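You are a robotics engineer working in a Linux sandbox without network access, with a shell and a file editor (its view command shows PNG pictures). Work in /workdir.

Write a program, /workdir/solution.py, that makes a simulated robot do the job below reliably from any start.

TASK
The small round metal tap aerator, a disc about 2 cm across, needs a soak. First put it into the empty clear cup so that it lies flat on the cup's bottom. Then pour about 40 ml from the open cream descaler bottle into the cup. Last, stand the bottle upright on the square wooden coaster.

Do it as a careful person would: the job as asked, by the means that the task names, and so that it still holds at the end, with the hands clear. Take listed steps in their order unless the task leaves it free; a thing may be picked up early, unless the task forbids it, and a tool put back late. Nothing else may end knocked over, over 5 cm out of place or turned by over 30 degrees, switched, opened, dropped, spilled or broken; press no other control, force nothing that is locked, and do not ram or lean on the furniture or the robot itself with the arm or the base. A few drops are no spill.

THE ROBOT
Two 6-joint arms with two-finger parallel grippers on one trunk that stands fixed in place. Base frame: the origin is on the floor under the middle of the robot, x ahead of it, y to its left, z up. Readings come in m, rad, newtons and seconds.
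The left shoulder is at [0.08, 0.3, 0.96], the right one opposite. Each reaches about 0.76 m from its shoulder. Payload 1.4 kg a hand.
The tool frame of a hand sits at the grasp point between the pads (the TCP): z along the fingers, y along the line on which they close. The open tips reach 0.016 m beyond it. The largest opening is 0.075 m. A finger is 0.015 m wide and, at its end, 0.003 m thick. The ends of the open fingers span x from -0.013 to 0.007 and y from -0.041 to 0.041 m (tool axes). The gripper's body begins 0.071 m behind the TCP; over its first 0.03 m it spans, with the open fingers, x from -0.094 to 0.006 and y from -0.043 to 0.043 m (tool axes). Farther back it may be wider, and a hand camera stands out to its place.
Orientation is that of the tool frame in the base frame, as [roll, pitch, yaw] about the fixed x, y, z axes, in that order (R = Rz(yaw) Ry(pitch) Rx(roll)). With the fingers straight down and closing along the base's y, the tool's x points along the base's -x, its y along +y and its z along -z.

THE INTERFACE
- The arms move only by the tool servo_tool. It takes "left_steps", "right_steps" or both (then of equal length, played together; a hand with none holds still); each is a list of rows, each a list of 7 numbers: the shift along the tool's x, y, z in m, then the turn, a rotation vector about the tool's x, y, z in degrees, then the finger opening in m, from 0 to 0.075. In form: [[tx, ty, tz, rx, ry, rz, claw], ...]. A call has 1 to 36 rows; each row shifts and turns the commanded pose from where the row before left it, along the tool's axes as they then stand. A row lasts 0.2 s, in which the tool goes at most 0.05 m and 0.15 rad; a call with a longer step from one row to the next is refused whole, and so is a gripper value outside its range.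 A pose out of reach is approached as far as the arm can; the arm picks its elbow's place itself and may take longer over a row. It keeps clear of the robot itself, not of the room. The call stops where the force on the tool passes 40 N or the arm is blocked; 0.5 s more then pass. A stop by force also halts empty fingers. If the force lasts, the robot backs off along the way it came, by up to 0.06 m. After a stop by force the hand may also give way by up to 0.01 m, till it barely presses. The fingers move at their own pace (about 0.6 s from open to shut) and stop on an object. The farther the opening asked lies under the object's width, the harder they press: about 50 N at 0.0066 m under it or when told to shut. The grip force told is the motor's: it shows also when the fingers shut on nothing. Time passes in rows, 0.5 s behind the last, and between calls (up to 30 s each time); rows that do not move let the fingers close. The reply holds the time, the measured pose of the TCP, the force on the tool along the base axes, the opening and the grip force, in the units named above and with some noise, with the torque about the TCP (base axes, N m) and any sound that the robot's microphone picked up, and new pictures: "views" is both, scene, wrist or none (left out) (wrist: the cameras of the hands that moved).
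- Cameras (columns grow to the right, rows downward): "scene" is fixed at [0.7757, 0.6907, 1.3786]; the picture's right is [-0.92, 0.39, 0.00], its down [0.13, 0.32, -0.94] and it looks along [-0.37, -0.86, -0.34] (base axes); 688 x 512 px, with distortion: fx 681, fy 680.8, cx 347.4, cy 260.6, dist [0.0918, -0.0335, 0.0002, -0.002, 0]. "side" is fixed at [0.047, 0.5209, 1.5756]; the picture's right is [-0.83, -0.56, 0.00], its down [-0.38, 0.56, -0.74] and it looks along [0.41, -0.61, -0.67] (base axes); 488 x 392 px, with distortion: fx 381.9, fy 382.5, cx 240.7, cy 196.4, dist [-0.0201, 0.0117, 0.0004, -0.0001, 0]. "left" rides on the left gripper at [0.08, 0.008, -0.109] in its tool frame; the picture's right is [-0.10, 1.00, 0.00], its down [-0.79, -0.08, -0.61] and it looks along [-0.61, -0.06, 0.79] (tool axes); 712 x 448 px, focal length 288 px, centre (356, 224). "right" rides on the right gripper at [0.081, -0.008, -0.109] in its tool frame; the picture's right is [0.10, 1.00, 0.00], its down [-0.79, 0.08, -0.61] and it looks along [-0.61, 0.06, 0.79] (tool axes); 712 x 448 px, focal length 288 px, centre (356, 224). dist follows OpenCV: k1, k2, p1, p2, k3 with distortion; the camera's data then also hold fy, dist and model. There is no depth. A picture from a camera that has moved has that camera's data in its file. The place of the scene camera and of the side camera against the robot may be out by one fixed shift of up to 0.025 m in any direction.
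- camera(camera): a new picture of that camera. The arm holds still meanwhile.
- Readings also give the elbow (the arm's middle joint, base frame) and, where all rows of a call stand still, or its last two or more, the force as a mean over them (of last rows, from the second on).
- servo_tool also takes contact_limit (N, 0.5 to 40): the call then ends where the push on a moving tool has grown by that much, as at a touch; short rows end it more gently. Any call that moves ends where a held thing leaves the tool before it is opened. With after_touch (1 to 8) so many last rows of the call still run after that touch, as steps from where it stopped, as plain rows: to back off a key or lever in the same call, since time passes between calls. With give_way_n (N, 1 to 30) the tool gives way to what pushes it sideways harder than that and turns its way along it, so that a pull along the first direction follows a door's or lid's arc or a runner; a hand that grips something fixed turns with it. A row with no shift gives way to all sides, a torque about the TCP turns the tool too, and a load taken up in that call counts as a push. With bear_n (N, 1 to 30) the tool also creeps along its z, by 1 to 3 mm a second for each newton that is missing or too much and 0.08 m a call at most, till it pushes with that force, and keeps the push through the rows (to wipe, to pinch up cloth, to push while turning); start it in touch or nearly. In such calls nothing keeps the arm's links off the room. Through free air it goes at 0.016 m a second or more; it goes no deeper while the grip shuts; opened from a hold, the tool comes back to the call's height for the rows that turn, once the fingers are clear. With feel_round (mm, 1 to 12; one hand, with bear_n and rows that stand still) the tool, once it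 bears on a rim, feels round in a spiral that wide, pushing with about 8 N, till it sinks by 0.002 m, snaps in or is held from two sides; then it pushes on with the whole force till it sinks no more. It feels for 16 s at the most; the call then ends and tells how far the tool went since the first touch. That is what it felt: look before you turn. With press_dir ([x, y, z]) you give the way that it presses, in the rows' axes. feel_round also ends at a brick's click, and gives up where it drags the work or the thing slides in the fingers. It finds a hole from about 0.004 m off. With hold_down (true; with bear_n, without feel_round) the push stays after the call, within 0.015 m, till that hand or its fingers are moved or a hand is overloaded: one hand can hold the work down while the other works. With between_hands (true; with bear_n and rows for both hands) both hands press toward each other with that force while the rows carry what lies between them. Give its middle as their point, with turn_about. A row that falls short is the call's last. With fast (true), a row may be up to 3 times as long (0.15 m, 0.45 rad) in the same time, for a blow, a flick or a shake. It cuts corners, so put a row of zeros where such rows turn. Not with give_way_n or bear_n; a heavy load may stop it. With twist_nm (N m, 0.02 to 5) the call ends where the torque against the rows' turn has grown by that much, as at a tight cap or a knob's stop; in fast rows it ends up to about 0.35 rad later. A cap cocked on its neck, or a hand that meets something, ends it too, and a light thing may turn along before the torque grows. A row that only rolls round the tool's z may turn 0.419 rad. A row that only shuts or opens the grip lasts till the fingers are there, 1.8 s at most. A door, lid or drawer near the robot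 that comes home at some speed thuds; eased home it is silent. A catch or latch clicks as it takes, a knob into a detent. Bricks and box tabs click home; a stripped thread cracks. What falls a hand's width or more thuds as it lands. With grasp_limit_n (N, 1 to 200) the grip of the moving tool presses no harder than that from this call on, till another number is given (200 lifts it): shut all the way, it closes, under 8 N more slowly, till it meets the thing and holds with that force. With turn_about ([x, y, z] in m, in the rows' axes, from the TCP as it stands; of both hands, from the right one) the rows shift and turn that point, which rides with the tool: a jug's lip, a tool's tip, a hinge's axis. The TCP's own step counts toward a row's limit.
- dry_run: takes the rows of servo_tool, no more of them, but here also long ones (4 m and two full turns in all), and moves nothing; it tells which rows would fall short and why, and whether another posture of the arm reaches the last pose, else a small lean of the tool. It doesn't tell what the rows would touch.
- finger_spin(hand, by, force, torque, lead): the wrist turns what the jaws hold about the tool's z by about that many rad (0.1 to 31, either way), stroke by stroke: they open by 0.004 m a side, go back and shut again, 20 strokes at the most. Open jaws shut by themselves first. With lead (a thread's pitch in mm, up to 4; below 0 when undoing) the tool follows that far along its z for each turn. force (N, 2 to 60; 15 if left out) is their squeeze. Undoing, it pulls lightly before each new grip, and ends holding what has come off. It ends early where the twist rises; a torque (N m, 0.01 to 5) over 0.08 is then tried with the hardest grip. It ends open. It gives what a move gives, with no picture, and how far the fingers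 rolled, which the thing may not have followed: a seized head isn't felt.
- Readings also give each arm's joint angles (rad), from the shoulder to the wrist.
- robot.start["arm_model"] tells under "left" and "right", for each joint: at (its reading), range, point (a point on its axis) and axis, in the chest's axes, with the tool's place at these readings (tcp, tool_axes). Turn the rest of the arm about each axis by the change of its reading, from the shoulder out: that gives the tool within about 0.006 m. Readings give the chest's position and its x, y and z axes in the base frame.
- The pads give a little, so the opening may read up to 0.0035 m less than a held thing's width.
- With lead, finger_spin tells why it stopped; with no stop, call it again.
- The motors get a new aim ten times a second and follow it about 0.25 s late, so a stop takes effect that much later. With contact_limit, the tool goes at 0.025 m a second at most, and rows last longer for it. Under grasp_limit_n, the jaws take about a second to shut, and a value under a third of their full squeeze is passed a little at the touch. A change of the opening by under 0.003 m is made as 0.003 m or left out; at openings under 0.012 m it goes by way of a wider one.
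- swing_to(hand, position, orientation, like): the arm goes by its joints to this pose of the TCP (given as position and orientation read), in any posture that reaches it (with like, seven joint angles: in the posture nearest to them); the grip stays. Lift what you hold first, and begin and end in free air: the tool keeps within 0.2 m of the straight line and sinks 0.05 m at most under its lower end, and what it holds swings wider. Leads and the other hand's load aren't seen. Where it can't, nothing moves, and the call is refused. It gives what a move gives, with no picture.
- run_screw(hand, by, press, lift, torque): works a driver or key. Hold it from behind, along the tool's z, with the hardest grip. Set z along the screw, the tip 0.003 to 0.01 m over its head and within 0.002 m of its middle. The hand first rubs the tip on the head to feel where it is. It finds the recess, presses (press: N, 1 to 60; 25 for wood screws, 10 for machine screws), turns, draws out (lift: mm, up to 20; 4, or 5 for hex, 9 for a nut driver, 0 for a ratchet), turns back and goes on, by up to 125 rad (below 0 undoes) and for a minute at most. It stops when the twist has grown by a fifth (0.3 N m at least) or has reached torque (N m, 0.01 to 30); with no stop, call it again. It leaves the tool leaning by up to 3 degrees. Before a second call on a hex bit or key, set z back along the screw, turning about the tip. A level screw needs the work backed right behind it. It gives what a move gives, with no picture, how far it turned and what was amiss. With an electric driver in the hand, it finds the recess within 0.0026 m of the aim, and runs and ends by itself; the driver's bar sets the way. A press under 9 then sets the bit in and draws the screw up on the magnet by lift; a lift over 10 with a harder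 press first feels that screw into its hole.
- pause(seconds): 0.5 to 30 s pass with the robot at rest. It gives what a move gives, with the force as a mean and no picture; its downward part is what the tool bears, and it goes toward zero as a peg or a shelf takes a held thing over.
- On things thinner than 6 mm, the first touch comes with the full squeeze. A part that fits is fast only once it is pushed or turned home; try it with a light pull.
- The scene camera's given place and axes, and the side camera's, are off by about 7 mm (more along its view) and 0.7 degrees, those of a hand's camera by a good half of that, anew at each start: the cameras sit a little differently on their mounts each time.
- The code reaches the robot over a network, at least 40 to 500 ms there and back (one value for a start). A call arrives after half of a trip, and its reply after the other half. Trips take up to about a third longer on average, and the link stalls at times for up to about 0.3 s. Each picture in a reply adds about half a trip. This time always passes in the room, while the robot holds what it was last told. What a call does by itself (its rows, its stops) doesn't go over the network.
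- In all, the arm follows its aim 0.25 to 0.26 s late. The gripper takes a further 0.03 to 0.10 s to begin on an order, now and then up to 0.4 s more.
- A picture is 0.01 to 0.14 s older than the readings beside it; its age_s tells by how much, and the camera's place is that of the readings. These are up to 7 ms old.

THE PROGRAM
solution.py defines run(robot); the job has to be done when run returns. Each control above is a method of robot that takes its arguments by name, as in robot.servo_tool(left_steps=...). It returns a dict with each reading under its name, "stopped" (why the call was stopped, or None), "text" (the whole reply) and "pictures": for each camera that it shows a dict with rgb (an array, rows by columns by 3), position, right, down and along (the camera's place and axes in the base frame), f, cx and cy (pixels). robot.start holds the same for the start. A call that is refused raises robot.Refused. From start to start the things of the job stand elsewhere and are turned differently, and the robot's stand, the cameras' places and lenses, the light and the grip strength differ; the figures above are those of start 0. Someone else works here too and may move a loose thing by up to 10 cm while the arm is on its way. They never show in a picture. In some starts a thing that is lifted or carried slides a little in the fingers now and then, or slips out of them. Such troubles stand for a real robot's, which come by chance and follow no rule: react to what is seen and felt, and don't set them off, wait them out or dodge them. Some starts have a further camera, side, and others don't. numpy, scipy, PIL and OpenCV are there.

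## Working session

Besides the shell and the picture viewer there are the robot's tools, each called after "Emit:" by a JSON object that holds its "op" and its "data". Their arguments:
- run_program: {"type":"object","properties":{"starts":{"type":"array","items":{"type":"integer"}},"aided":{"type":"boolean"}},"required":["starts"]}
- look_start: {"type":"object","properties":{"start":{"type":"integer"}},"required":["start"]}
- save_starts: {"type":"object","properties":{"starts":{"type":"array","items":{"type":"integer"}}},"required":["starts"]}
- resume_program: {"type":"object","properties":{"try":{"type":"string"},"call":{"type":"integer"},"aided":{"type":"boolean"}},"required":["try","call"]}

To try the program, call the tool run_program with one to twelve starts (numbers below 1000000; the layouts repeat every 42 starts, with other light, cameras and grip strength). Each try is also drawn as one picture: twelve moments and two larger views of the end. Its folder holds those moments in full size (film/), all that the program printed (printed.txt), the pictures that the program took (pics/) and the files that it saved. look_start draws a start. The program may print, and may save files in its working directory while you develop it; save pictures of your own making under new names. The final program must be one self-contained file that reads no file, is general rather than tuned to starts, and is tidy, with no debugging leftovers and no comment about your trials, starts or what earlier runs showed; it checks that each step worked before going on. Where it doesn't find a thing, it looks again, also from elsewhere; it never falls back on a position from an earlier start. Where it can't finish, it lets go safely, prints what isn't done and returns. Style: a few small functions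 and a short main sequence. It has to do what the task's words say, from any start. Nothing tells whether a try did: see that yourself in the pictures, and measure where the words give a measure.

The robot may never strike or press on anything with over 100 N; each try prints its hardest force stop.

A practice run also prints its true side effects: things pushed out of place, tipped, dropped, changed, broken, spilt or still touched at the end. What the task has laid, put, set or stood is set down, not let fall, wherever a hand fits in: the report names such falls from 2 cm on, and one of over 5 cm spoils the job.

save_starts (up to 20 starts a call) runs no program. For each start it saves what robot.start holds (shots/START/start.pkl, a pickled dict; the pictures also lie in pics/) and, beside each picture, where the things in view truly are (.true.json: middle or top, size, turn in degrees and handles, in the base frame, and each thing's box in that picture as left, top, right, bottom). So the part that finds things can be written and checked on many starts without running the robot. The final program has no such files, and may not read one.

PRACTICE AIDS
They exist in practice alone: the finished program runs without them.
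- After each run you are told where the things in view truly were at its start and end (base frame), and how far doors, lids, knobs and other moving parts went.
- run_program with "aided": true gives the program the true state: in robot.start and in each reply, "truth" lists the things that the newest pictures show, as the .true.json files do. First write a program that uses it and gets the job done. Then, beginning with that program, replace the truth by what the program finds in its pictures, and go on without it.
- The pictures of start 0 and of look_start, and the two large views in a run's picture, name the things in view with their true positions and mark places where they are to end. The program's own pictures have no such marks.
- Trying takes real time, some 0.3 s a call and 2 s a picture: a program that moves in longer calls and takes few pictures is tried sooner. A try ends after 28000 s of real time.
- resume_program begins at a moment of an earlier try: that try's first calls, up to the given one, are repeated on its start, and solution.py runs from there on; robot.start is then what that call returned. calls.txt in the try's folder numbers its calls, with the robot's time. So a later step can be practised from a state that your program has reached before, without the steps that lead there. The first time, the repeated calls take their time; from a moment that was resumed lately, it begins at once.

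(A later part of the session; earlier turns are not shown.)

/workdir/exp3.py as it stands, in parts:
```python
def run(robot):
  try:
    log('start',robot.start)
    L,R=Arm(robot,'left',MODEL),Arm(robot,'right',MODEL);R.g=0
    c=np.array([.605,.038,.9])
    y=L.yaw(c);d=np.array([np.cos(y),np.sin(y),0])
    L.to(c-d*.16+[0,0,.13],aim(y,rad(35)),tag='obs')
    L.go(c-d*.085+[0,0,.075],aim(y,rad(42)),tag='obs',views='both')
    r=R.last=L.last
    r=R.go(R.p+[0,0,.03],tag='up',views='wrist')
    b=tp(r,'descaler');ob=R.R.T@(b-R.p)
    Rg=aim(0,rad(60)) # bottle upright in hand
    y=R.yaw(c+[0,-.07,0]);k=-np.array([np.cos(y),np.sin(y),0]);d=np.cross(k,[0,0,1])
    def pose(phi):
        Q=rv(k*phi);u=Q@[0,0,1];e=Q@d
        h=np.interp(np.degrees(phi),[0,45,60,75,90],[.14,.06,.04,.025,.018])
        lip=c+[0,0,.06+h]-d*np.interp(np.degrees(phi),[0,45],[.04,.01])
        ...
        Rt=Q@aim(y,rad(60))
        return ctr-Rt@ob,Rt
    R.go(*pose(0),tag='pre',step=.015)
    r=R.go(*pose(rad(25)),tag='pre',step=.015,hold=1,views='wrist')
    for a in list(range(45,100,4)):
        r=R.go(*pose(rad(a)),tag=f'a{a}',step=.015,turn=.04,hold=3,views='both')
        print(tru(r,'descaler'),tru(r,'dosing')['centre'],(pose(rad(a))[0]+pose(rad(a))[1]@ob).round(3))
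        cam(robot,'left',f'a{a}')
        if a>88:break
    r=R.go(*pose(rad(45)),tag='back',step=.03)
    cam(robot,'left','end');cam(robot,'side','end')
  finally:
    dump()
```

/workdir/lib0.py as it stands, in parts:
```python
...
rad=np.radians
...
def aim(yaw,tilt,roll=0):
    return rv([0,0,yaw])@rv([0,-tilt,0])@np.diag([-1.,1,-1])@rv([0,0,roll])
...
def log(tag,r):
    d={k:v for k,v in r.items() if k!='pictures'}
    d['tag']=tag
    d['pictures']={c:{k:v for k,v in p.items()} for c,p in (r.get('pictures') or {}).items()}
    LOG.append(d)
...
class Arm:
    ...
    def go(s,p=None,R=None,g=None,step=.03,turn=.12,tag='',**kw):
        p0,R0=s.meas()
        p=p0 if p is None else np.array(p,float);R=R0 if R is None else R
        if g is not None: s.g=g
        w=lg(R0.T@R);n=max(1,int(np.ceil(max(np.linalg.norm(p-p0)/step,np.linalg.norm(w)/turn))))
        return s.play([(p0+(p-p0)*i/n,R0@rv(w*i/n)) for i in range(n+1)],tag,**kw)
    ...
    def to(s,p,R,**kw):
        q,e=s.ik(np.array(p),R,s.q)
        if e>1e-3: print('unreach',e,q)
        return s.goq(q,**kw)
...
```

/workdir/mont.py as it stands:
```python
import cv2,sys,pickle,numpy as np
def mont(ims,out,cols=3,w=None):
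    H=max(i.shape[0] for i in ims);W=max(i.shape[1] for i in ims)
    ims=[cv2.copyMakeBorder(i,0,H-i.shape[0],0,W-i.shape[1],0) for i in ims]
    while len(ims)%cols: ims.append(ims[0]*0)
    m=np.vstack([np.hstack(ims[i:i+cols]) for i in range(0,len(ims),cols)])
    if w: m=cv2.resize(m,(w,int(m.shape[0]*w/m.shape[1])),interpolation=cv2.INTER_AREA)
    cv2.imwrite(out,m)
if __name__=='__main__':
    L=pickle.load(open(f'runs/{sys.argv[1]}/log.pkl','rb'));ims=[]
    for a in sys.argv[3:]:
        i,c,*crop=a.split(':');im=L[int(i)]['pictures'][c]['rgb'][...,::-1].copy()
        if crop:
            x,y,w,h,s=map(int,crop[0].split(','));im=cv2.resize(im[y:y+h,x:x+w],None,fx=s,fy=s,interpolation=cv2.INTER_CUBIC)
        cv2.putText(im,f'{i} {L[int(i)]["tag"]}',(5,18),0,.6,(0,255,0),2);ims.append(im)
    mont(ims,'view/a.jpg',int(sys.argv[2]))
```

Emit:
{"op": "resume_program", "data": {"try": "runs/004_start0", "call": 19, "aided": true}}

```text
start 0: the program ran to its end; ended at 84 s after 32 calls; force stops 0; side effects: descaler is still touched; picture: runs/005_start0/film.png
truly, at the start (base frame, m): tap aerator middle [0.425, -0.021, 0.906], turned 65.0 degrees; dosing cup middle [0.607, 0.037, 0.93], turned -147.0 degrees; descaler bottle middle [0.683, -0.151, 0.965], turned 32.0 degrees; split wooden coaster middle [0.538, -0.224, 0.906], turned 74.0 degrees; paint pad middle [0.43, 0.21, 0.927], turned -90.0 degrees; touch-up paint tray middle [0.43, 0.46, 0.91], turned -90.0 degrees; pressure sprayer middle [0.53, -0.411, 1.006], turned -90.0 degrees; right tool drawer middle [0.536, -0.23, 0.761], slid to 0.0 (shut 0.0, open 0.336); left tool drawer middle [0.536, 0.43, 0.761], slid to 0.0 (shut 0.0, open 0.336); glue gun switch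 middle [0.622, 0.362, 0.935], turned to -0.0 degrees (shut 0.0, open 40.0); sprayer vent key middle [0.576, -0.41, 1.056], slid to -0.0 (shut 0.0, open 0.003); glue gun middle [0.669, 0.35, 0.915], turned -90.0 degrees; sprayer pump handle middle [0.53, -0.41, 1.141], slid to -0.0 (shut 0.0, open 0.09); sprayer thumb trigger middle [0.53, -0.472, 1.105], slid to -0.0 (shut 0.0, open 0.003); glue gun trigger middle [0.672, 0.367, 0.915], slid to -0.0 (shut 0.0, open 0.014); dish soap bottle flip lid middle [0.134, -0.682, 0.776], turned to -0.0 degrees (shut 0.0, open 150.0)
truly, at the end (base frame, m): tap aerator middle [0.606, 0.029, 0.91], turned -32.0 degrees; dosing cup middle [0.605, 0.038, 0.93], turned -145.0 degrees; descaler bottle middle [0.64, -0.016, 1.017], turned 40.0 degrees; split wooden coaster middle [0.538, -0.224, 0.906], turned 74.0 degrees; descaler cap middle [0.7, -0.03, 0.91], turned 0.0 degrees; paint pad middle [0.43, 0.21, 0.927], turned -90.0 degrees; rechargeable battery middle [0.8, 0.03, 0.925], turned 0.0 degrees; rechargeable battery middle [0.8, 0.07, 0.925], turned 0.0 degrees; lantern switch middle [0.787, 0.102, 0.928], turned to 0.0 degrees (shut 0.0, open 40.0); lantern middle [0.77, 0.15, 0.966], turned 0.0 degrees; lantern battery bay spring contact middle [0.804, 0.127, 0.958], slid to -0.0 (shut 0.0, open 0.004); pipe coupling middle [0.834, -0.174, 1.01], turned -90.0 degrees; pipe elbow middle [0.842, -0.189, 1.09], turned -90.0 degrees; parts drawer b1 middle [0.866, -0.178, 1.014], slid to 0.0 (shut 0.0, open 0.105); parts drawer c1 middle [0.866, -0.178, 1.099], slid to 0.0 (shut 0.0, open 0.105); parts drawer a1 middle [0.866, -0.178, 0.929], slid to 0.0 (shut 0.0, open 0.105)
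truly, parts that move: right tool drawer slides from 0 (shut) to 336 (open) mm: 0 at the start, 0 to 0 on the way, 0 at the end; left tool drawer slides from 0 (shut) to 336 (open) mm: 0 at the start, 0 to 0 on the way, 0 at the end; glue gun switch turns from 0 (shut) to 40 (open) degrees: -0 at the start, -0 to -0 on the way, -0 at the end; sprayer vent key slides from 0 (shut) to 3 (open) mm: -0 at the start, -0 to -0 on the way, -0 at the end; sprayer pump handle slides from 0 (shut) to 90 (open) mm: -0 at the start, -0 to -0 on the way, -0 at the end; sprayer thumb trigger slides from 0 (shut) to 3 (open) mm: -0 at the start, -0 to -0 on the way, -0 at the end; glue gun trigger slides from 0 (shut) to 14 (open) mm: -0 at the start, -0 to -0 on the way, -0 at the end; dish soap bottle flip lid turns from 0 (shut) to 150 (open) degrees: -0 at the start, -0 to -0 on the way, -0 at the end
 a65 right t 50.4 p [ 0.6422 -0.013   1.0267] err [ 10.5 -12.6  29.9] [28.5 12.6 -0.9] F [7.9, 2.0, 0.1] w 0.0583 36.3 None []
{'name': 'descaler bottle', 'centre': [0.642, -0.017, 1.018], 'size': [0.06, 0.058, 0.13], 'yaw': 40.0, 'tilt': 35, 'foot_top_z': [0.944, 1.091]} [0.605, 0.038, 0.93] [ 0.638 -0.03   0.982]
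18 a69 right t 54.9 p [ 0.642  -0.0127  1.0265] err [ 10.4 -12.5  31.2] [32.1 14.3 -0.8] F [7.2, 3.0, 1.2] w 0.0583 35.8 None []
{'name': 'descaler bottle', 'centre': [0.642, -0.017, 1.018], 'size': [0.06, 0.058, 0.13], 'yaw': 40.0, 'tilt': 35, 'foot_top_z': [0.944, 1.091]} [0.605, 0.038, 0.93] [ 0.639 -0.031  0.983]
20 a73 right t 59.7 p [ 0.6417 -0.0125  1.0263] err [ 10.3 -12.6  32.5] [35.7 16.1 -0.8] F [6.0, 1.3, 1.0] w 0.0583 36.1 None []
{'name': 'descaler bottle', 'centre': [0.641, -0.017, 1.018], 'size': [0.06, 0.058, 0.13], 'yaw': 40.0, 'tilt': 35, 'foot_top_z': [0.944, 1.091]} [0.605, 0.038, 0.93] [ 0.639 -0.031  0.983]
22 a77 right t 64.8 p [ 0.6415 -0.0123  1.0262] err [ 10.3 -12.9  32.9] [39.2 17.9 -0.7] F [6.2, 1.6, 0.0] w 0.0583 36.0 None []
{'name': 'descaler bottle', 'centre': [0.641, -0.017, 1.017], 'size': [0.06, 0.058, 0.13], 'yaw': 40.0, 'tilt': 35, 'foot_top_z': [0.944, 1.091]} [0.605, 0.038, 0.93] [ 0.639 -0.031  0.985]
24 a81 right t 70.3 p [ 0.6413 -0.012   1.026 ] err [ 10.4 -13.3  32.1] [42.8 19.6 -0.7] F [5.7, 1.9, 0.1] w 0.0583 36.0 None []
{'name': 'descaler bottle', 'centre': [0.641, -0.016, 1.017], 'size': [0.06, 0.058, 0.13], 'yaw': 40.0, 'tilt': 35, 'foot_top_z': [0.944, 1.091]} [0.605, 0.038, 0.93] [ 0.639 -0.031  0.988]
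26 a85 right t 76.2 p [ 0.641  -0.0118  1.0259] err [ 10.5 -13.9  31.5] [46.4 21.4 -0.7] F [5.3, 0.7, -0.4] w 0.0583 36.3 None []
{'name': 'descaler bottle', 'centre': [0.64, -0.016, 1.017], 'size': [0.06, 0.058, 0.13], 'yaw': 40.0, 'tilt': 35, 'foot_top_z': [0.944, 1.091]} [0.605, 0.038, 0.93] [ 0.639 -0.03   0.991]
28 a89 right t 82.5 p [ 0.6407 -0.0117  1.0259] err [ 10.7 -14.7  31.1] [49.9 23.2 -0.6] F [4.3, 0.9, 0.4] w 0.0583 36.0 None []
{'name': 'descaler bottle', 'centre': [0.64, -0.016, 1.017], 'size': [0.06, 0.058, 0.13], 'yaw': 40.0, 'tilt': 35, 'foot_top_z': [0.943, 1.091]} [0.605, 0.038, 0.93] [ 0.638 -0.03   0.993]
30 back right t 83.4 p [ 0.6407 -0.0117  1.0259] err [  9.7 -12.7  16.6] [10.3  4.1 -1. ] F [4.7, 0.7, 0.2] w 0.0583 36.5 None ['right hand out of reach, approached as far as the arm can: row 1 (row 1: the arm would meet the other arm; short by 0.012 m and 0.105 rad)']
```

```bash
cd /workdir; head -14 runs/005_start0/printed.txt | cut -c1-330; python3 mont.py 005_start0 3 2:left 2:scene 5:right 31:left 8:scene 32:side
```

```text
1 obs left t 31.0 p [0.4591 0.1068 1.0309] err [-1.6 -0.6  0.9] [0.1 0.5 0. ] F [-7.8, 3.8, -4.7] w 0.0749 0.1 None []
2 obs left t 32.3 p [0.5296 0.0743 0.9786] err [ 1.2 -0.5  3.6] [-0.3 -0.7 -0. ] F [-0.1, -1.4, 1.1] w 0.0749 0.1 None []
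3 up right t 33.4 p [ 0.6828 -0.1541  1.0697] err [2.1 0.7 3.5] [ 0.2 -0.9  0. ] F [-7.5, -2.1, -3.1] w 0.0588 37.9 None []
4 pre right t 36.2 p [ 0.636  -0.0154  1.0642] err [-0.4 -5.4 -3.7] [-0.4  0.7 -0.3] F [-1.6, -0.3, -2.2] w 0.0588 38.0 None []
5 pre right t 37.8 p [ 0.6365 -0.0042  1.0184] err [  2.2   1.6 -15.2] [-0.5  1.5  0.1] F [8.9, 4.1, 0.3] w 0.0588 38.4 None []
6 a45 right t 40.9 p [ 0.6427 -0.0134  1.0273] err [ 11.7 -14.4  18. ] [10.6  3.9 -1.2] F [8.5, 2.5, 1.6] w 0.0583 36.4 None []
{'name': 'descaler bottle', 'centre': [0.642, -0.018, 1.018], 'size': [0.06, 0.058, 0.13], 'yaw': 40.0, 'tilt': 35, 'foot_top_z': [0.945, 1.092]} [0.605, 0.038, 0.93] [ 0.635 -0.022  0.985]
8 a49 right t 41.8 p [ 0.6427 -0.0134  1.0272] err [ 11.4 -13.8  20.8] [14.2  5.6 -1.1] F [7.5, 2.0, 1.1] w 0.0583 36.1 None ['right hand out of reach, approached as far as the arm can: row 1 (row 1: the arm would meet the other arm; short by 0.004 m and 0.035 rad)']
{'name': 'descaler bottle', 'centre': [0.642, -0.018, 1.018], 'size': [0.06, 0.058, 0.13], 'yaw': 40.0, 'tilt': 35, 'foot_top_z': [0.945, 1.092]} [0.605, 0.038, 0.93] [ 0.636 -0.024  0.984]
10 a53 right t 42.9 p [ 0.6426 -0.0133  1.0271] err [ 11.1 -13.3  23.6] [17.8  7.3 -1.1] F [8.1, 2.7, 1.6] w 0.0583 36.6 None ['right hand out of reach, approached as far as the arm can: row 2 (row 2: the arm would meet the other arm; short by 0.004 m and 0.035 rad)']
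{'name': 'descaler bottle', 'centre': [0.642, -0.018, 1.018], 'size': [0.06, 0.058, 0.13], 'yaw': 40.0, 'tilt': 35, 'foot_top_z': [0.945, 1.092]} [0.605, 0.038, 0.93] [ 0.637 -0.026  0.983]
12 a57 right t 44.8 p [ 0.6425 -0.0132  1.027 ] err [ 10.8 -12.9  26.3] [21.4  9.1 -1.1] F [6.9, 2.0, 1.2] w 0.0583 36.5 None ['right hand out of reach, approached as far as the arm can: row 6 (row 6: the arm would meet the other arm; short by 0.003 m and 0.035 rad)']
{'name': 'descaler bottle', 'centre': [0.642, -0.018, 1.018], 'size': [0.06, 0.058, 0.13], 'yaw': 40.0, 'tilt': 35, 'foot_top_z': [0.945, 1.092]} [0.605, 0.038, 0.93] [ 0.637 -0.028  0.982]
14 a61 right t 46.3 p [ 0.6424 -0.0131  1.0269] err [ 10.7 -12.6  28.7] [25.  10.8 -1. ] F [8.2, 2.1, 1.0] w 0.0583 36.4 None ['right hand out of reach, approached as far as the arm can: row 4 (row 4: the arm would meet the other arm; short by 0.003 m and 0.035 rad)']
```

View /workdir/view/a.jpg

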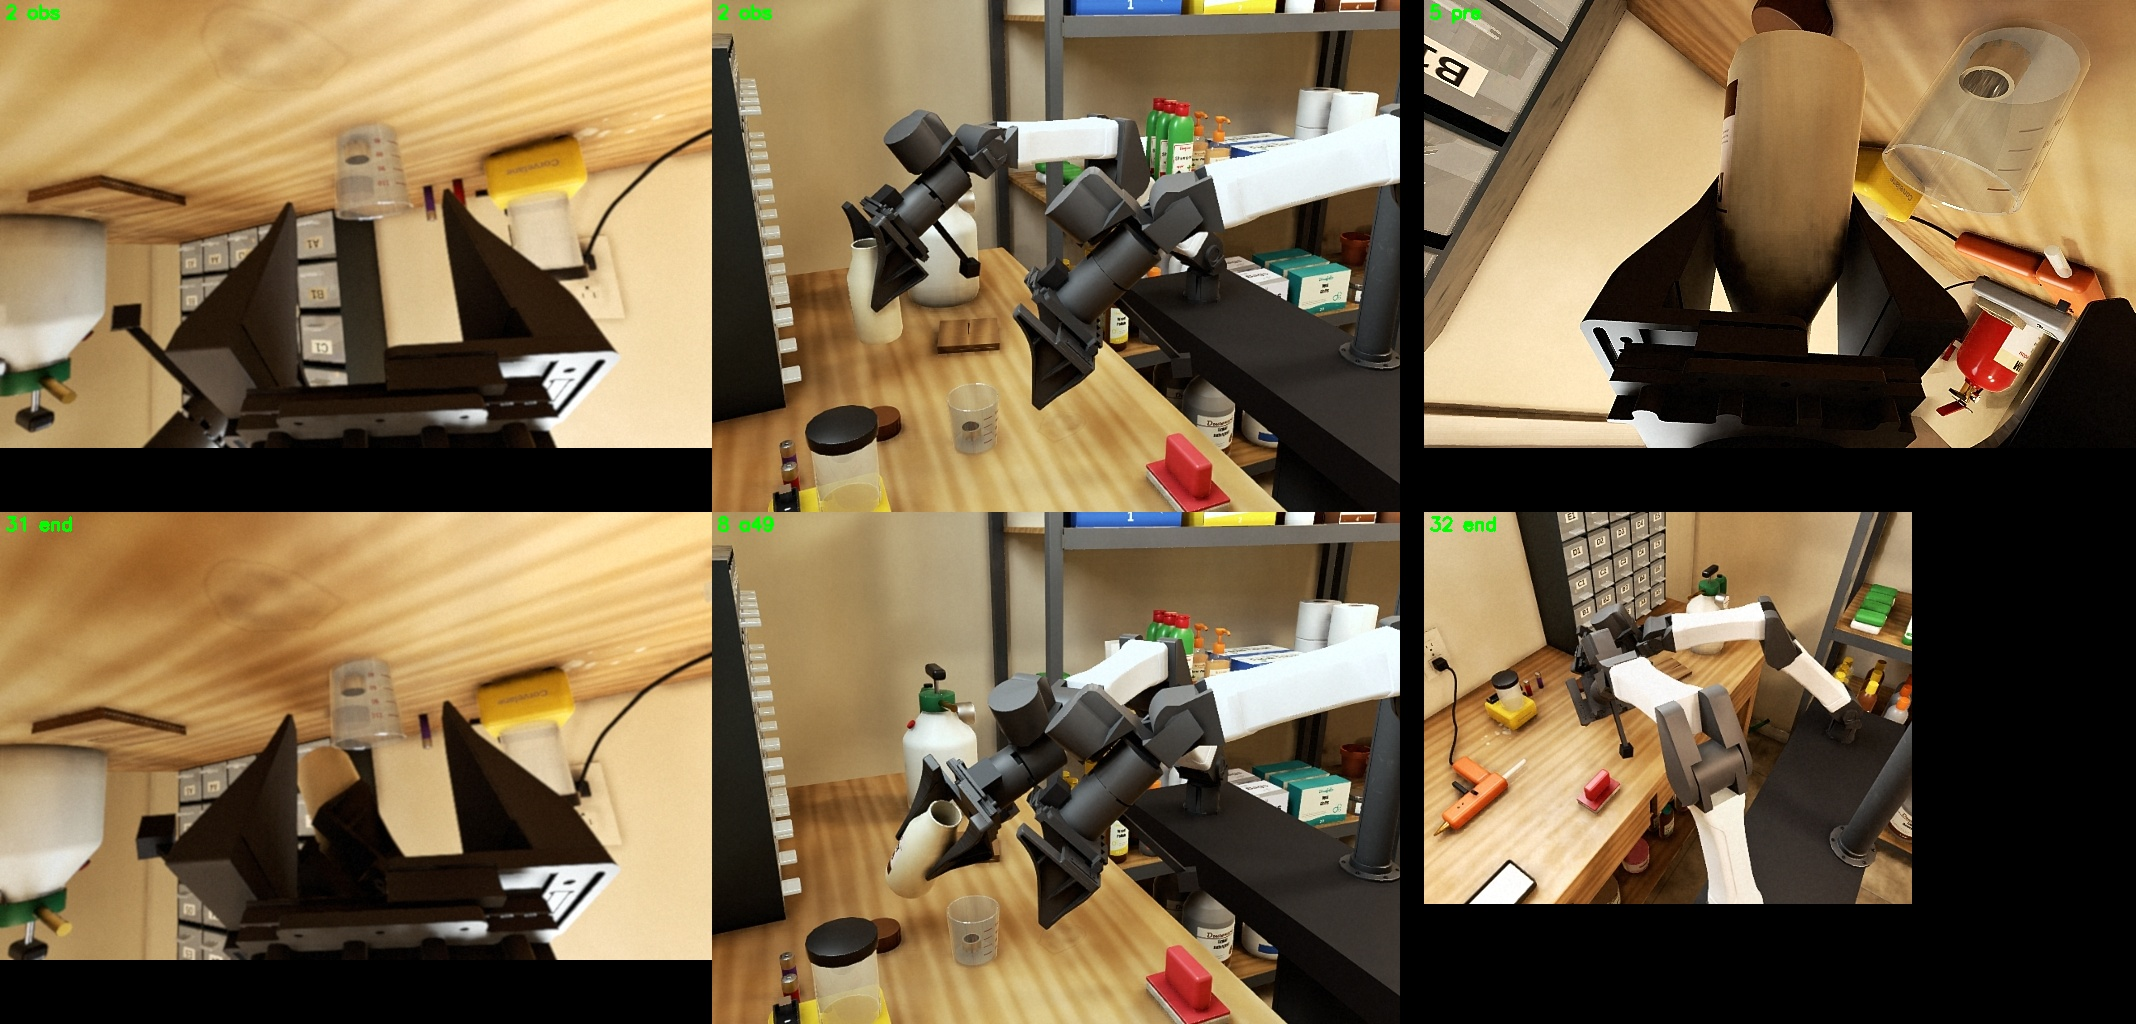

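```bash
cd /workdir; python3 - <<'E'
s=open('exp3.py').read()
s=s.replace("""    L.to(c-d*.16+[0,0,.13],aim(y,rad(35)),tag='obs')
    L.go(c-d*.085+[0,0,.075],aim(y,rad(42)),tag='obs',views='both')
""","""    L.to(c+[-.03,.17,.13],aim(rad(-25),rad(45)),tag='obs',views='both')
""").replace("hold=3","hold=8").replace("if a>88:break","if a>92:break")
open('exp3.py','w').write(s)
E
cat lib0.py model.py exp3.py > solution.py
```

```text
(no output)
```

Emit:
{"op": "resume_program", "data": {"try": "runs/004_start0", "call": 19, "aided": true}}

```text
start 0: the program ran to its end; ended at 77 s after 33 calls; force stops 0; side effects: descaler tipped; spilled 80 ml or g; descaler is still touched; dose cup is still touched; something was spilt; picture: runs/006_start0/film.png
truly, at the start (base frame, m): tap aerator middle [0.425, -0.021, 0.906], turned 65.0 degrees; dosing cup middle [0.607, 0.037, 0.93], turned -147.0 degrees; descaler bottle middle [0.683, -0.151, 0.965], turned 32.0 degrees; split wooden coaster middle [0.538, -0.224, 0.906], turned 74.0 degrees; paint pad middle [0.43, 0.21, 0.927], turned -90.0 degrees; touch-up paint tray middle [0.43, 0.46, 0.91], turned -90.0 degrees; pressure sprayer middle [0.53, -0.411, 1.006], turned -90.0 degrees; right tool drawer middle [0.536, -0.23, 0.761], slid to 0.0 (shut 0.0, open 0.336); left tool drawer middle [0.536, 0.43, 0.761], slid to 0.0 (shut 0.0, open 0.336); glue gun switch middle [0.622, 0.362, 0.935], turned to -0.0 degrees (shut 0.0, open 40.0); sprayer vent key middle [0.576, -0.41, 1.056], slid to -0.0 (shut 0.0, open 0.003); glue gun middle [0.669, 0.35, 0.915], turned -90.0 degrees; sprayer pump handle middle [0.53, -0.41, 1.141], slid to -0.0 (shut 0.0, open 0.09); sprayer thumb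 trigger middle [0.53, -0.472, 1.105], slid to -0.0 (shut 0.0, open 0.003); glue gun trigger middle [0.672, 0.367, 0.915], slid to -0.0 (shut 0.0, open 0.014); dish soap bottle flip lid middle [0.134, -0.682, 0.776], turned to -0.0 degrees (shut 0.0, open 150.0)
truly, at the end (base frame, m): tap aerator middle [0.606, 0.038, 0.91], turned -40.0 degrees; dosing cup middle [0.606, 0.048, 0.93], turned -154.0 degrees; descaler bottle middle [0.633, -0.003, 0.984], turned 41.0 degrees; split wooden coaster middle [0.538, -0.224, 0.906], turned 74.0 degrees; descaler cap middle [0.7, -0.03, 0.91], turned 0.0 degrees; rechargeable battery middle [0.8, 0.03, 0.925], turned 0.0 degrees; paint pad middle [0.43, 0.21, 0.927], turned -90.0 degrees; glue gun switch middle [0.622, 0.362, 0.935], turned to -0.0 degrees (shut 0.0, open 40.0); rechargeable battery middle [0.8, 0.07, 0.925], turned 0.0 degrees; glue gun middle [0.669, 0.35, 0.915], turned -90.0 degrees; lantern middle [0.77, 0.15, 0.966], turned 0.0 degrees; lantern battery bay spring contact middle [0.804, 0.127, 0.958], slid to -0.0 (shut 0.0, open 0.004); glue gun trigger middle [0.672, 0.367, 0.915], slid to -0.0 (shut 0.0, open 0.014); pipe coupling middle [0.834, -0.174, 1.01], turned -90.0 degrees; pipe nut middle [0.834, -0.182, 0.915], turned -90.0 degrees; glue gun cord middle [0.831, 0.262, 0.949]
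truly, parts that move: right tool drawer slides from 0 (shut) to 336 (open) mm: 0 at the start, 0 to 0 on the way, 0 at the end; left tool drawer slides from 0 (shut) to 336 (open) mm: 0 at the start, 0 to 0 on the way, 0 at the end; glue gun switch turns from 0 (shut) to 40 (open) degrees: -0 at the start, -0 to -0 on the way, -0 at the end; sprayer vent key slides from 0 (shut) to 3 (open) mm: -0 at the start, -0 to -0 on the way, -0 at the end; sprayer pump handle slides from 0 (shut) to 90 (open) mm: -0 at the start, -0 to -0 on the way, -0 at the end; sprayer thumb trigger slides from 0 (shut) to 3 (open) mm: -0 at the start, -0 to -0 on the way, -0 at the end; glue gun trigger slides from 0 (shut) to 14 (open) mm: -0 at the start, -0 to -0 on the way, -0 at the end; dish soap bottle flip lid turns from 0 (shut) to 150 (open) degrees: -0 at the start, -0 to -0 on the way, -0 at the end
.607, 0.038, 0.93] [ 0.638 -0.03   0.982]
17 a69 right t 57.0 p [ 0.6345 -0.0036  1.0061] err [ 1.4  0.2 12.2] [ 1.2 -2.  -0.6] F [-0.3, -0.9, 4.1] w 0.0586 37.9 None []
{'name': 'descaler bottle', 'centre': [0.637, -0.003, 0.999], 'size': [0.06, 0.058, 0.13], 'yaw': 34.0, 'tilt': 70, 'foot_top_z': [0.942, 1.056]} [0.609, 0.037, 0.93] [ 0.639 -0.031  0.983]
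19 a73 right t 59.9 p [ 0.6338 -0.0021  1.0083] err [ 0.9  1.5 15.6] [ 1.4 -2.1  0.1] F [-0.3, 0.1, 5.7] w 0.0586 38.0 None []
{'name': 'descaler bottle', 'centre': [0.636, -0.001, 1.002], 'size': [0.06, 0.058, 0.13], 'yaw': 34.0, 'tilt': 74, 'foot_top_z': [0.949, 1.055]} [0.609, 0.037, 0.93] [ 0.639 -0.031  0.983]
21 a77 right t 62.7 p [ 0.6326 -0.0014  1.01  ] err [-0.1  1.7 17.5] [ 1.6 -2.2  0.2] F [-0.5, -0.7, 8.6] w 0.0586 37.5 None []
{'name': 'descaler bottle', 'centre': [0.635, 0.001, 1.005], 'size': [0.06, 0.058, 0.13], 'yaw': 33.0, 'tilt': 78, 'foot_top_z': [0.955, 1.054]} [0.609, 0.037, 0.93] [ 0.639 -0.031  0.985]
23 a81 right t 65.6 p [0.6313 0.0001 1.0117] err [-1.1  2.6 18.3] [ 2.1 -2.3  0.3] F [-0.8, 1.0, 9.7] w 0.0586 38.1 None []
{'name': 'descaler bottle', 'centre': [0.633, 0.003, 1.007], 'size': [0.06, 0.058, 0.13], 'yaw': 32.0, 'tilt': 81, 'foot_top_z': [0.961, 1.053]} [0.609, 0.037, 0.93] [ 0.639 -0.031  0.988]
25 a85 right t 68.5 p [0.6294 0.0024 1.014 ] err [-2.6  4.1 19.9] [ 2.4 -3.   0.8] F [-1.4, 0.4, 11.4] w 0.0586 37.7 None []
{'name': 'descaler bottle', 'centre': [0.632, 0.006, 1.011], 'size': [0.06, 0.058, 0.13], 'yaw': 31.0, 'tilt': 85, 'foot_top_z': [0.969, 1.052]} [0.609, 0.037, 0.93] [ 0.639 -0.03   0.991]
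27 a89 right t 71.4 p [0.6283 0.0007 1.0132] err [-3.3  1.5 18.3] [ 1.8 -2.2  0.6] F [-2.3, 1.2, 14.7] w 0.0586 37.4 None []
{'name': 'descaler bottle', 'centre': [0.631, 0.004, 1.011], 'size': [0.06, 0.058, 0.13], 'yaw': 29.0, 'tilt': 90, 'foot_top_z': [0.974, 1.048]} [0.612, 0.036, 0.93] [ 0.638 -0.03   0.993]
29 a93 right t 74.8 p [0.6265 0.0015 1.0243] err [-4.5  1.2 27.4] [ 4.2 -4.9  1.1] F [-1.2, -0.6, 1.3] w 0.0586 37.2 stopped in row 11 (right hand): the arm was blocked (hand on something outside); the commanded pose is now the measured one []
{'name': 'descaler bottle', 'centre': [0.63, 0.006, 1.016], 'size': [0.06, 0.058, 0.13], 'yaw': 29.0, 'tilt': 93, 'foot_top_z': [0.977, 1.054]} [0.614, 0.035, 0.93] [ 0.638 -0.028  0.997]
31 back right t 76.9 p [ 0.6331 -0.0029  0.9923] err [  1.   -1.1 -14.1] [-1.5  1.4 -0.5] F [-4.0, -3.0, -3.0] w 0.0586 37.1 None []
```

```bash
cd /workdir; head -16 runs/006_start0/printed.txt | cut -c1-230; python3 mont.py 006_start0 3 9:right 17:right 25:right 10:left 18:left 32:left 9:scene 17:scene 25:scene
```

```text
1 obs left t 31.4 p [0.5771 0.2099 1.0331] err [2.3 1.9 3.1] [ 0.1 -0.1  0.5] F [3.5, 0.1, 2.3] w 0.0749 0.1 None []
2 up right t 32.4 p [ 0.6824 -0.1543  1.0716] err [1.8 0.4 5.4] [ 0.2 -1.   0.1] F [-6.9, -2.0, -3.4] w 0.0588 37.6 None []
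3 pre right t 35.2 p [ 0.6371 -0.0161  1.0567] err [ 0.9 -5.9 -7.1] [-0.7  1.1 -0.2] F [3.7, 1.8, 0.0] w 0.0588 38.4 None []
4 pre right t 36.7 p [ 0.6358 -0.0042  1.0117] err [  0.9   3.4 -18.2] [-0.5  1.8  0.1] F [8.0, 5.8, 0.4] w 0.0588 38.0 None []
5 a45 right t 40.7 p [ 0.634  -0.0004  1.0095] err [1.9 1.4 3.1] [ 0.1 -0.4  0.4] F [5.9, 2.8, -1.5] w 0.0588 38.2 None []
{'name': 'descaler bottle', 'centre': [0.635, -0.002, 1.0], 'size': [0.06, 0.058, 0.13], 'yaw': 41.0, 'tilt': 46, 'foot_top_z': [0.928, 1.072]} [0.605, 0.038, 0.93] [ 0.635 -0.022  0.985]
7 a49 right t 43.4 p [ 0.6329 -0.003   1.0048] err [ 0.4 -0.4  1.1] [ 0.2 -0.3 -0.1] F [5.7, 3.7, -0.8] w 0.0588 38.2 None []
{'name': 'descaler bottle', 'centre': [0.634, -0.005, 0.995], 'size': [0.06, 0.058, 0.13], 'yaw': 40.0, 'tilt': 50, 'foot_top_z': [0.925, 1.066]} [0.605, 0.038, 0.93] [ 0.636 -0.024  0.984]
9 a53 right t 46.1 p [ 0.634  -0.0028  1.0142] err [ 1.3  0.4 13.1] [ 0.6 -1.  -0.3] F [3.1, 1.6, 0.3] w 0.0588 38.0 None []
{'name': 'descaler bottle', 'centre': [0.636, -0.004, 1.005], 'size': [0.06, 0.058, 0.13], 'yaw': 39.0, 'tilt': 54, 'foot_top_z': [0.937, 1.073]} [0.605, 0.038, 0.93] [ 0.637 -0.026  0.983]
11 a57 right t 48.8 p [ 0.6325 -0.0044  1.0042] err [-0.5 -0.8  5.7] [ 0.4 -0.4  0.2] F [0.2, -0.2, -0.1] w 0.0586 38.3 None []
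{'name': 'descaler bottle', 'centre': [0.635, -0.005, 0.995], 'size': [0.06, 0.058, 0.13], 'yaw': 39.0, 'tilt': 58, 'foot_top_z': [0.929, 1.062]} [0.605, 0.038, 0.93] [ 0.637 -0.028  0.982]
13 a61 right t 51.6 p [ 0.6336 -0.004   1.0032] err [ 0.5 -0.1  6.9] [ 0.5 -0.8 -0.2] F [-2.3, -1.9, 1.8] w 0.0586 38.2 None []
{'name': 'descaler bottle', 'centre': [0.636, -0.005, 0.995], 'size': [0.06, 0.058, 0.13], 'yaw': 37.0, 'tilt': 62, 'foot_top_z': [0.932, 1.059]} [0.606, 0.038, 0.93] [ 0.638 -0.029  0.981]
15 a65 right t 54.3 p [ 0.6337 -0.0028  1.0052] err [ 0.6  1.1 10.1] [ 0.5 -1.2  0.2] F [-0.7, -0.8, 2.3] w 0.0586 37.8 None []
{'name': 'descaler bottle', 'centre': [0.636, -0.003, 0.997], 'size': [0.06, 0.058, 0.13], 'yaw': 36.0, 'tilt': 66, 'foot_top_z': [0.937, 1.057]} [0.607, 0.038, 0.93] [ 0.638 -0.03   0.982]
```

View /workdir/view/a.jpg

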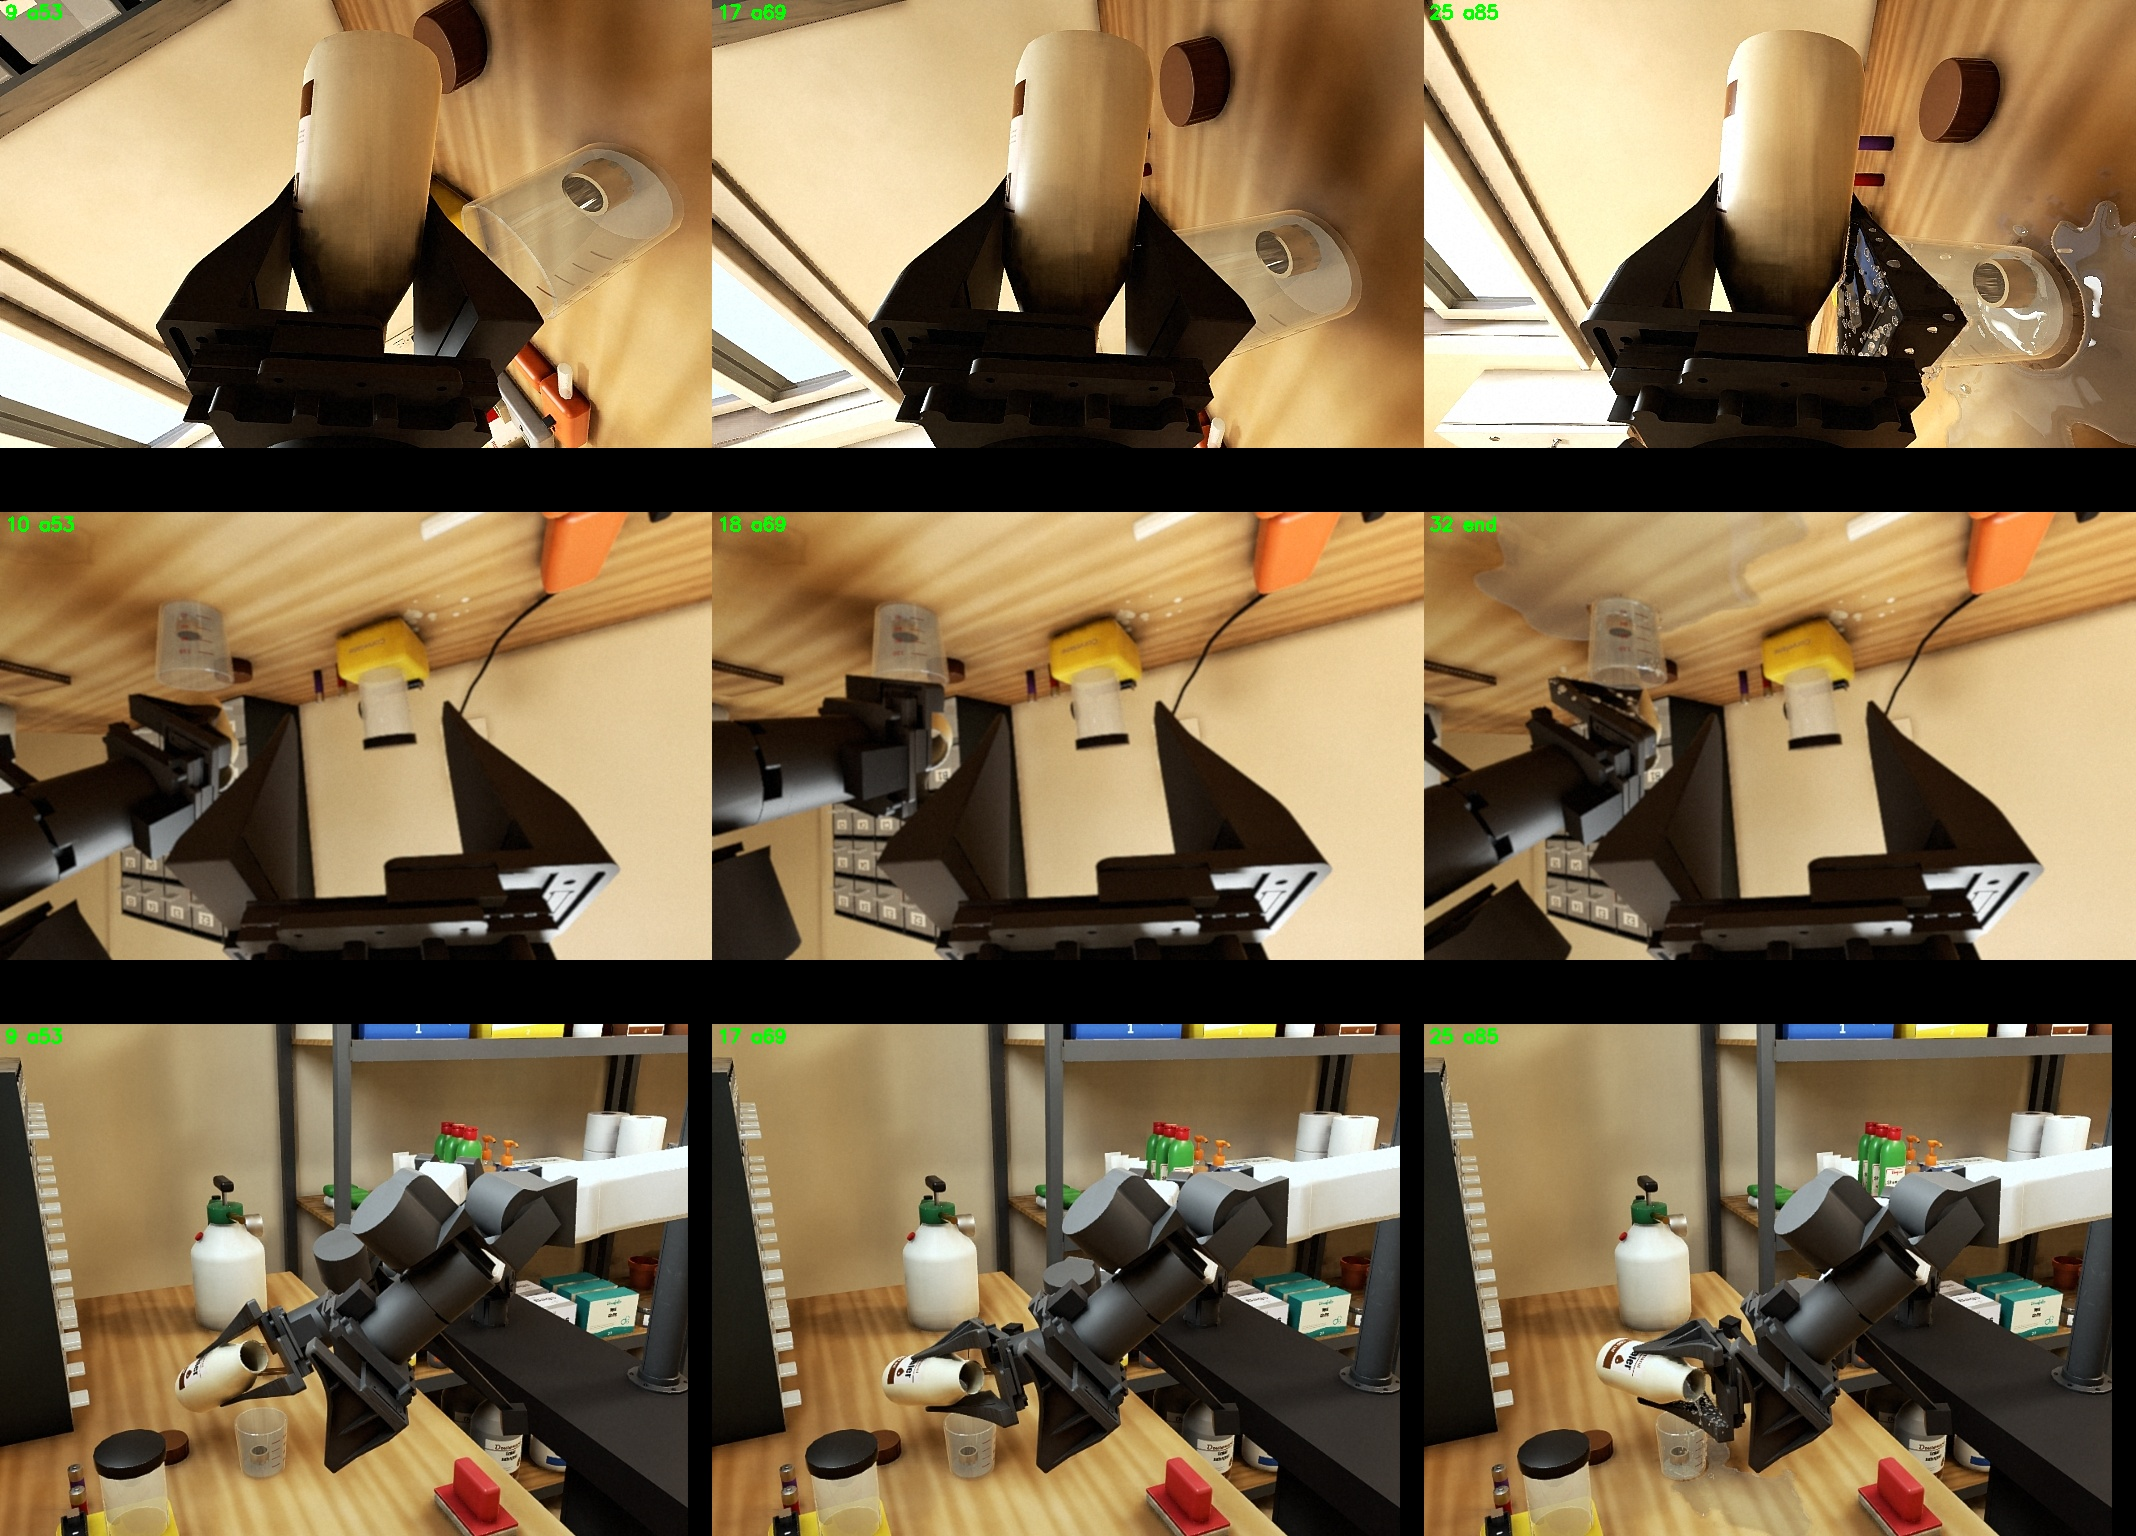

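```bash
cd /workdir; python3 - <<'E'
import pickle,cv2,numpy as np
from mont import mont
L=pickle.load(open('runs/004_start0/log.pkl','rb'));M=pickle.load(open('runs/006_start0/log.pkl','rb'))
def crop(im,x,y,w,h,s):
    o=cv2.resize(im[y:y+h,x:x+w,::-1],None,fx=s,fy=s,interpolation=cv2.INTER_CUBIC)
    for u in range((x//20+1)*20,x+w,20): cv2.putText(o,str(u),(int((u-x+.5)*s)-12,12),0,.4,(255,0,0),1);cv2.line(o,(int((u-x+.5)*s),14),(int((u-x+.5)*s),24),(255,0,0))
    for v in range((y//20+1)*20,y+h,20): cv2.putText(o,str(v),(0,int((v-y+.5)*s)+4),0,.4,(255,0,0),1);cv2.line(o,(26,int((v-y+.5)*s)),(36,int((v-y+.5)*s)),(255,0,0))
    return o
mont([crop(L[15]['pictures']['right']['rgb'],280,0,160,230,4),crop(L[10]['pictures']['right']['rgb'],290,0,160,230,4),crop(M[4]['pictures']['right']['rgb'],450,0,230,230,4)],'view/a.jpg',3,1900)
E
```

```text
(no output)
```

View /workdir/view/a.jpg

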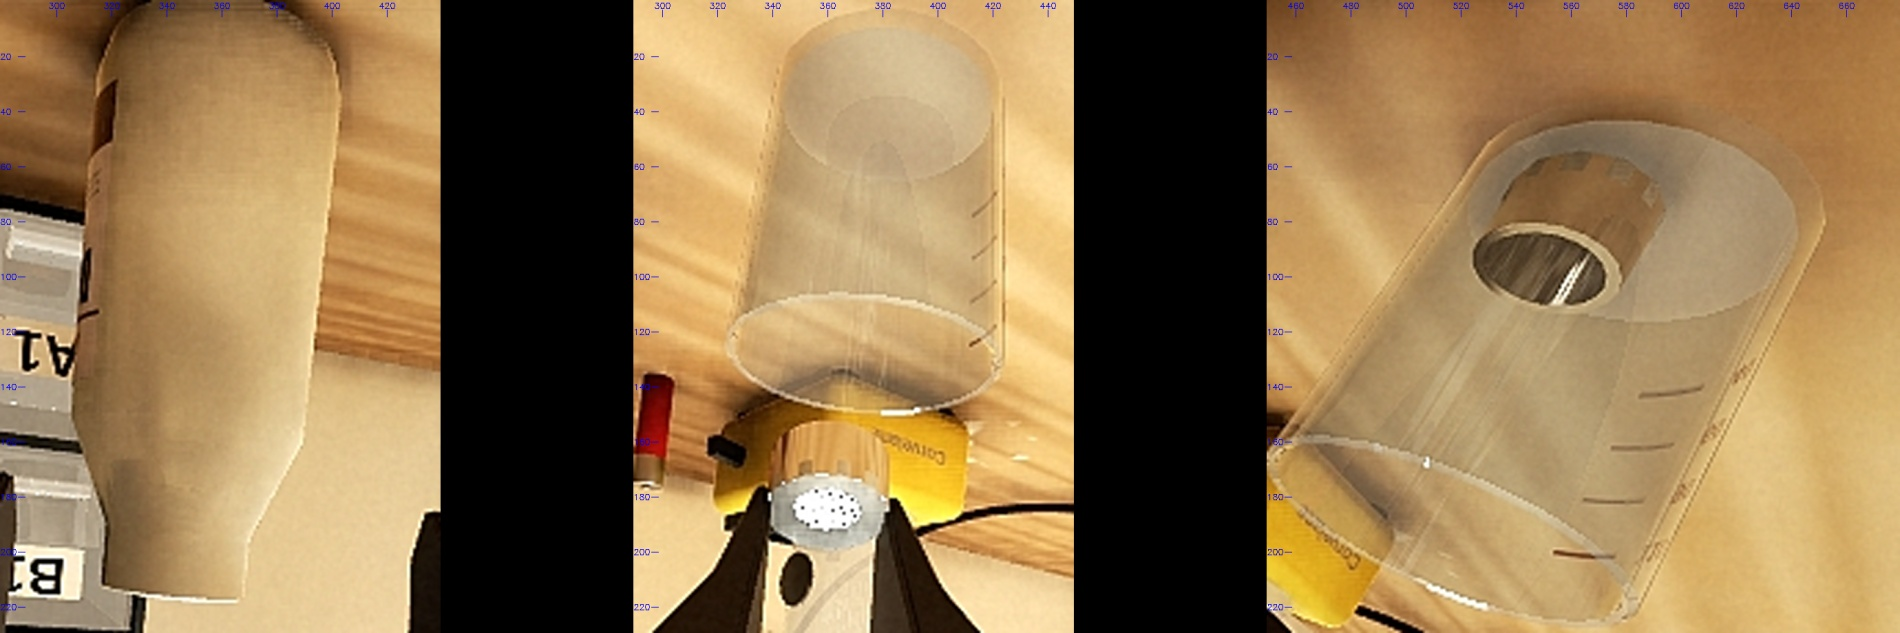

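```bash
cd /workdir; cat > vis0.py <<'E'
import numpy as np,cv2,pickle
from lib0 import *
def proj(pic,P):
    d=(P-pic['position'])@np.array([pic['right'],pic['down'],pic['along']]).T
    z=np.maximum(d[...,2],1e-3);x=d[...,0]/z;y=d[...,1]/z
    if 'dist' in pic:
        k1,k2,p1,p2,_=pic['dist'];r=np.minimum(x*x+y*y,1.);k=1+k1*r+k2*r*r
        x,y=x*k+2*p1*x*y+p2*(r+2*x*x),y*k+p1*(r+2*y*y)+2*p2*x*y
    return np.stack([pic['f']*x+pic['cx']-.5,pic.get('fy',pic['f'])*y+pic['cy']-.5],-1)
PROF={'aerator':[(.011,0),(.011,.012)],'dosing':[(.025,0),(.03,.06)],'descaler bottle':[(.026,0),(.03,.006),(.03,.09),(.018,.115),(.018,.13)],'descaler cap':[(.021,0),(.021,.02)]}
def ring(c,r,z,n=48):
    a=np.linspace(0,2*np.pi,n);return np.c_[c[0]+r*np.cos(a),c[1]+r*np.sin(a),np.full(n,z)]
def poly(im,uv,col,s=1): cv2.polylines(im,[np.round(((uv+.5)*s-.5)*16).clip(-1e6,1e6).astype(np.int32)],False,col,1,cv2.LINE_AA,4)
def overlay(pic,truth,s=1):
    im=cv2.resize(pic['rgb'][...,::-1],None,fx=s,fy=s,interpolation=cv2.INTER_CUBIC)
    for t in truth:
        for n,pr in PROF.items():
            if n in t['name'] and t.get('tilt',0)%180==0:
                for r,z in pr: poly(im,proj(pic,ring(t['centre'],r,t['foot_top_z'][0]+z)),(255,0,0),s)
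        if 'coaster' in t['name']:
            a=rad(t['yaw']+45)+np.arange(5)*np.pi/2
            poly(im,proj(pic,np.c_[t['centre'][0]+.0636*np.cos(a),t['centre'][1]+.0636*np.sin(a),np.full(5,.912)]),(255,0,0),s)
    return im
E
python3 - <<'E'
from vis0 import *
from mont import mont
L=pickle.load(open('runs/004_start0/log.pkl','rb'));M=pickle.load(open('runs/003_start0/log.pkl','rb'))
T=L[0]['truth']+[dict(name='descaler cap',centre=[.7,-.03,.91],foot_top_z=[.9,.92])]
ims=[overlay(L[i]['pictures']['right'],T) for i in (3,6,10,15)]+[overlay(M[i]['pictures'][c],T) for i,c in((16,'left'),(18,'left'),(22,'right'),(24,'right'))]+[overlay(L[0]['pictures']['scene'],T)[64:]]
mont(ims,'view/a.jpg')
E
```

```text
(no output)
```

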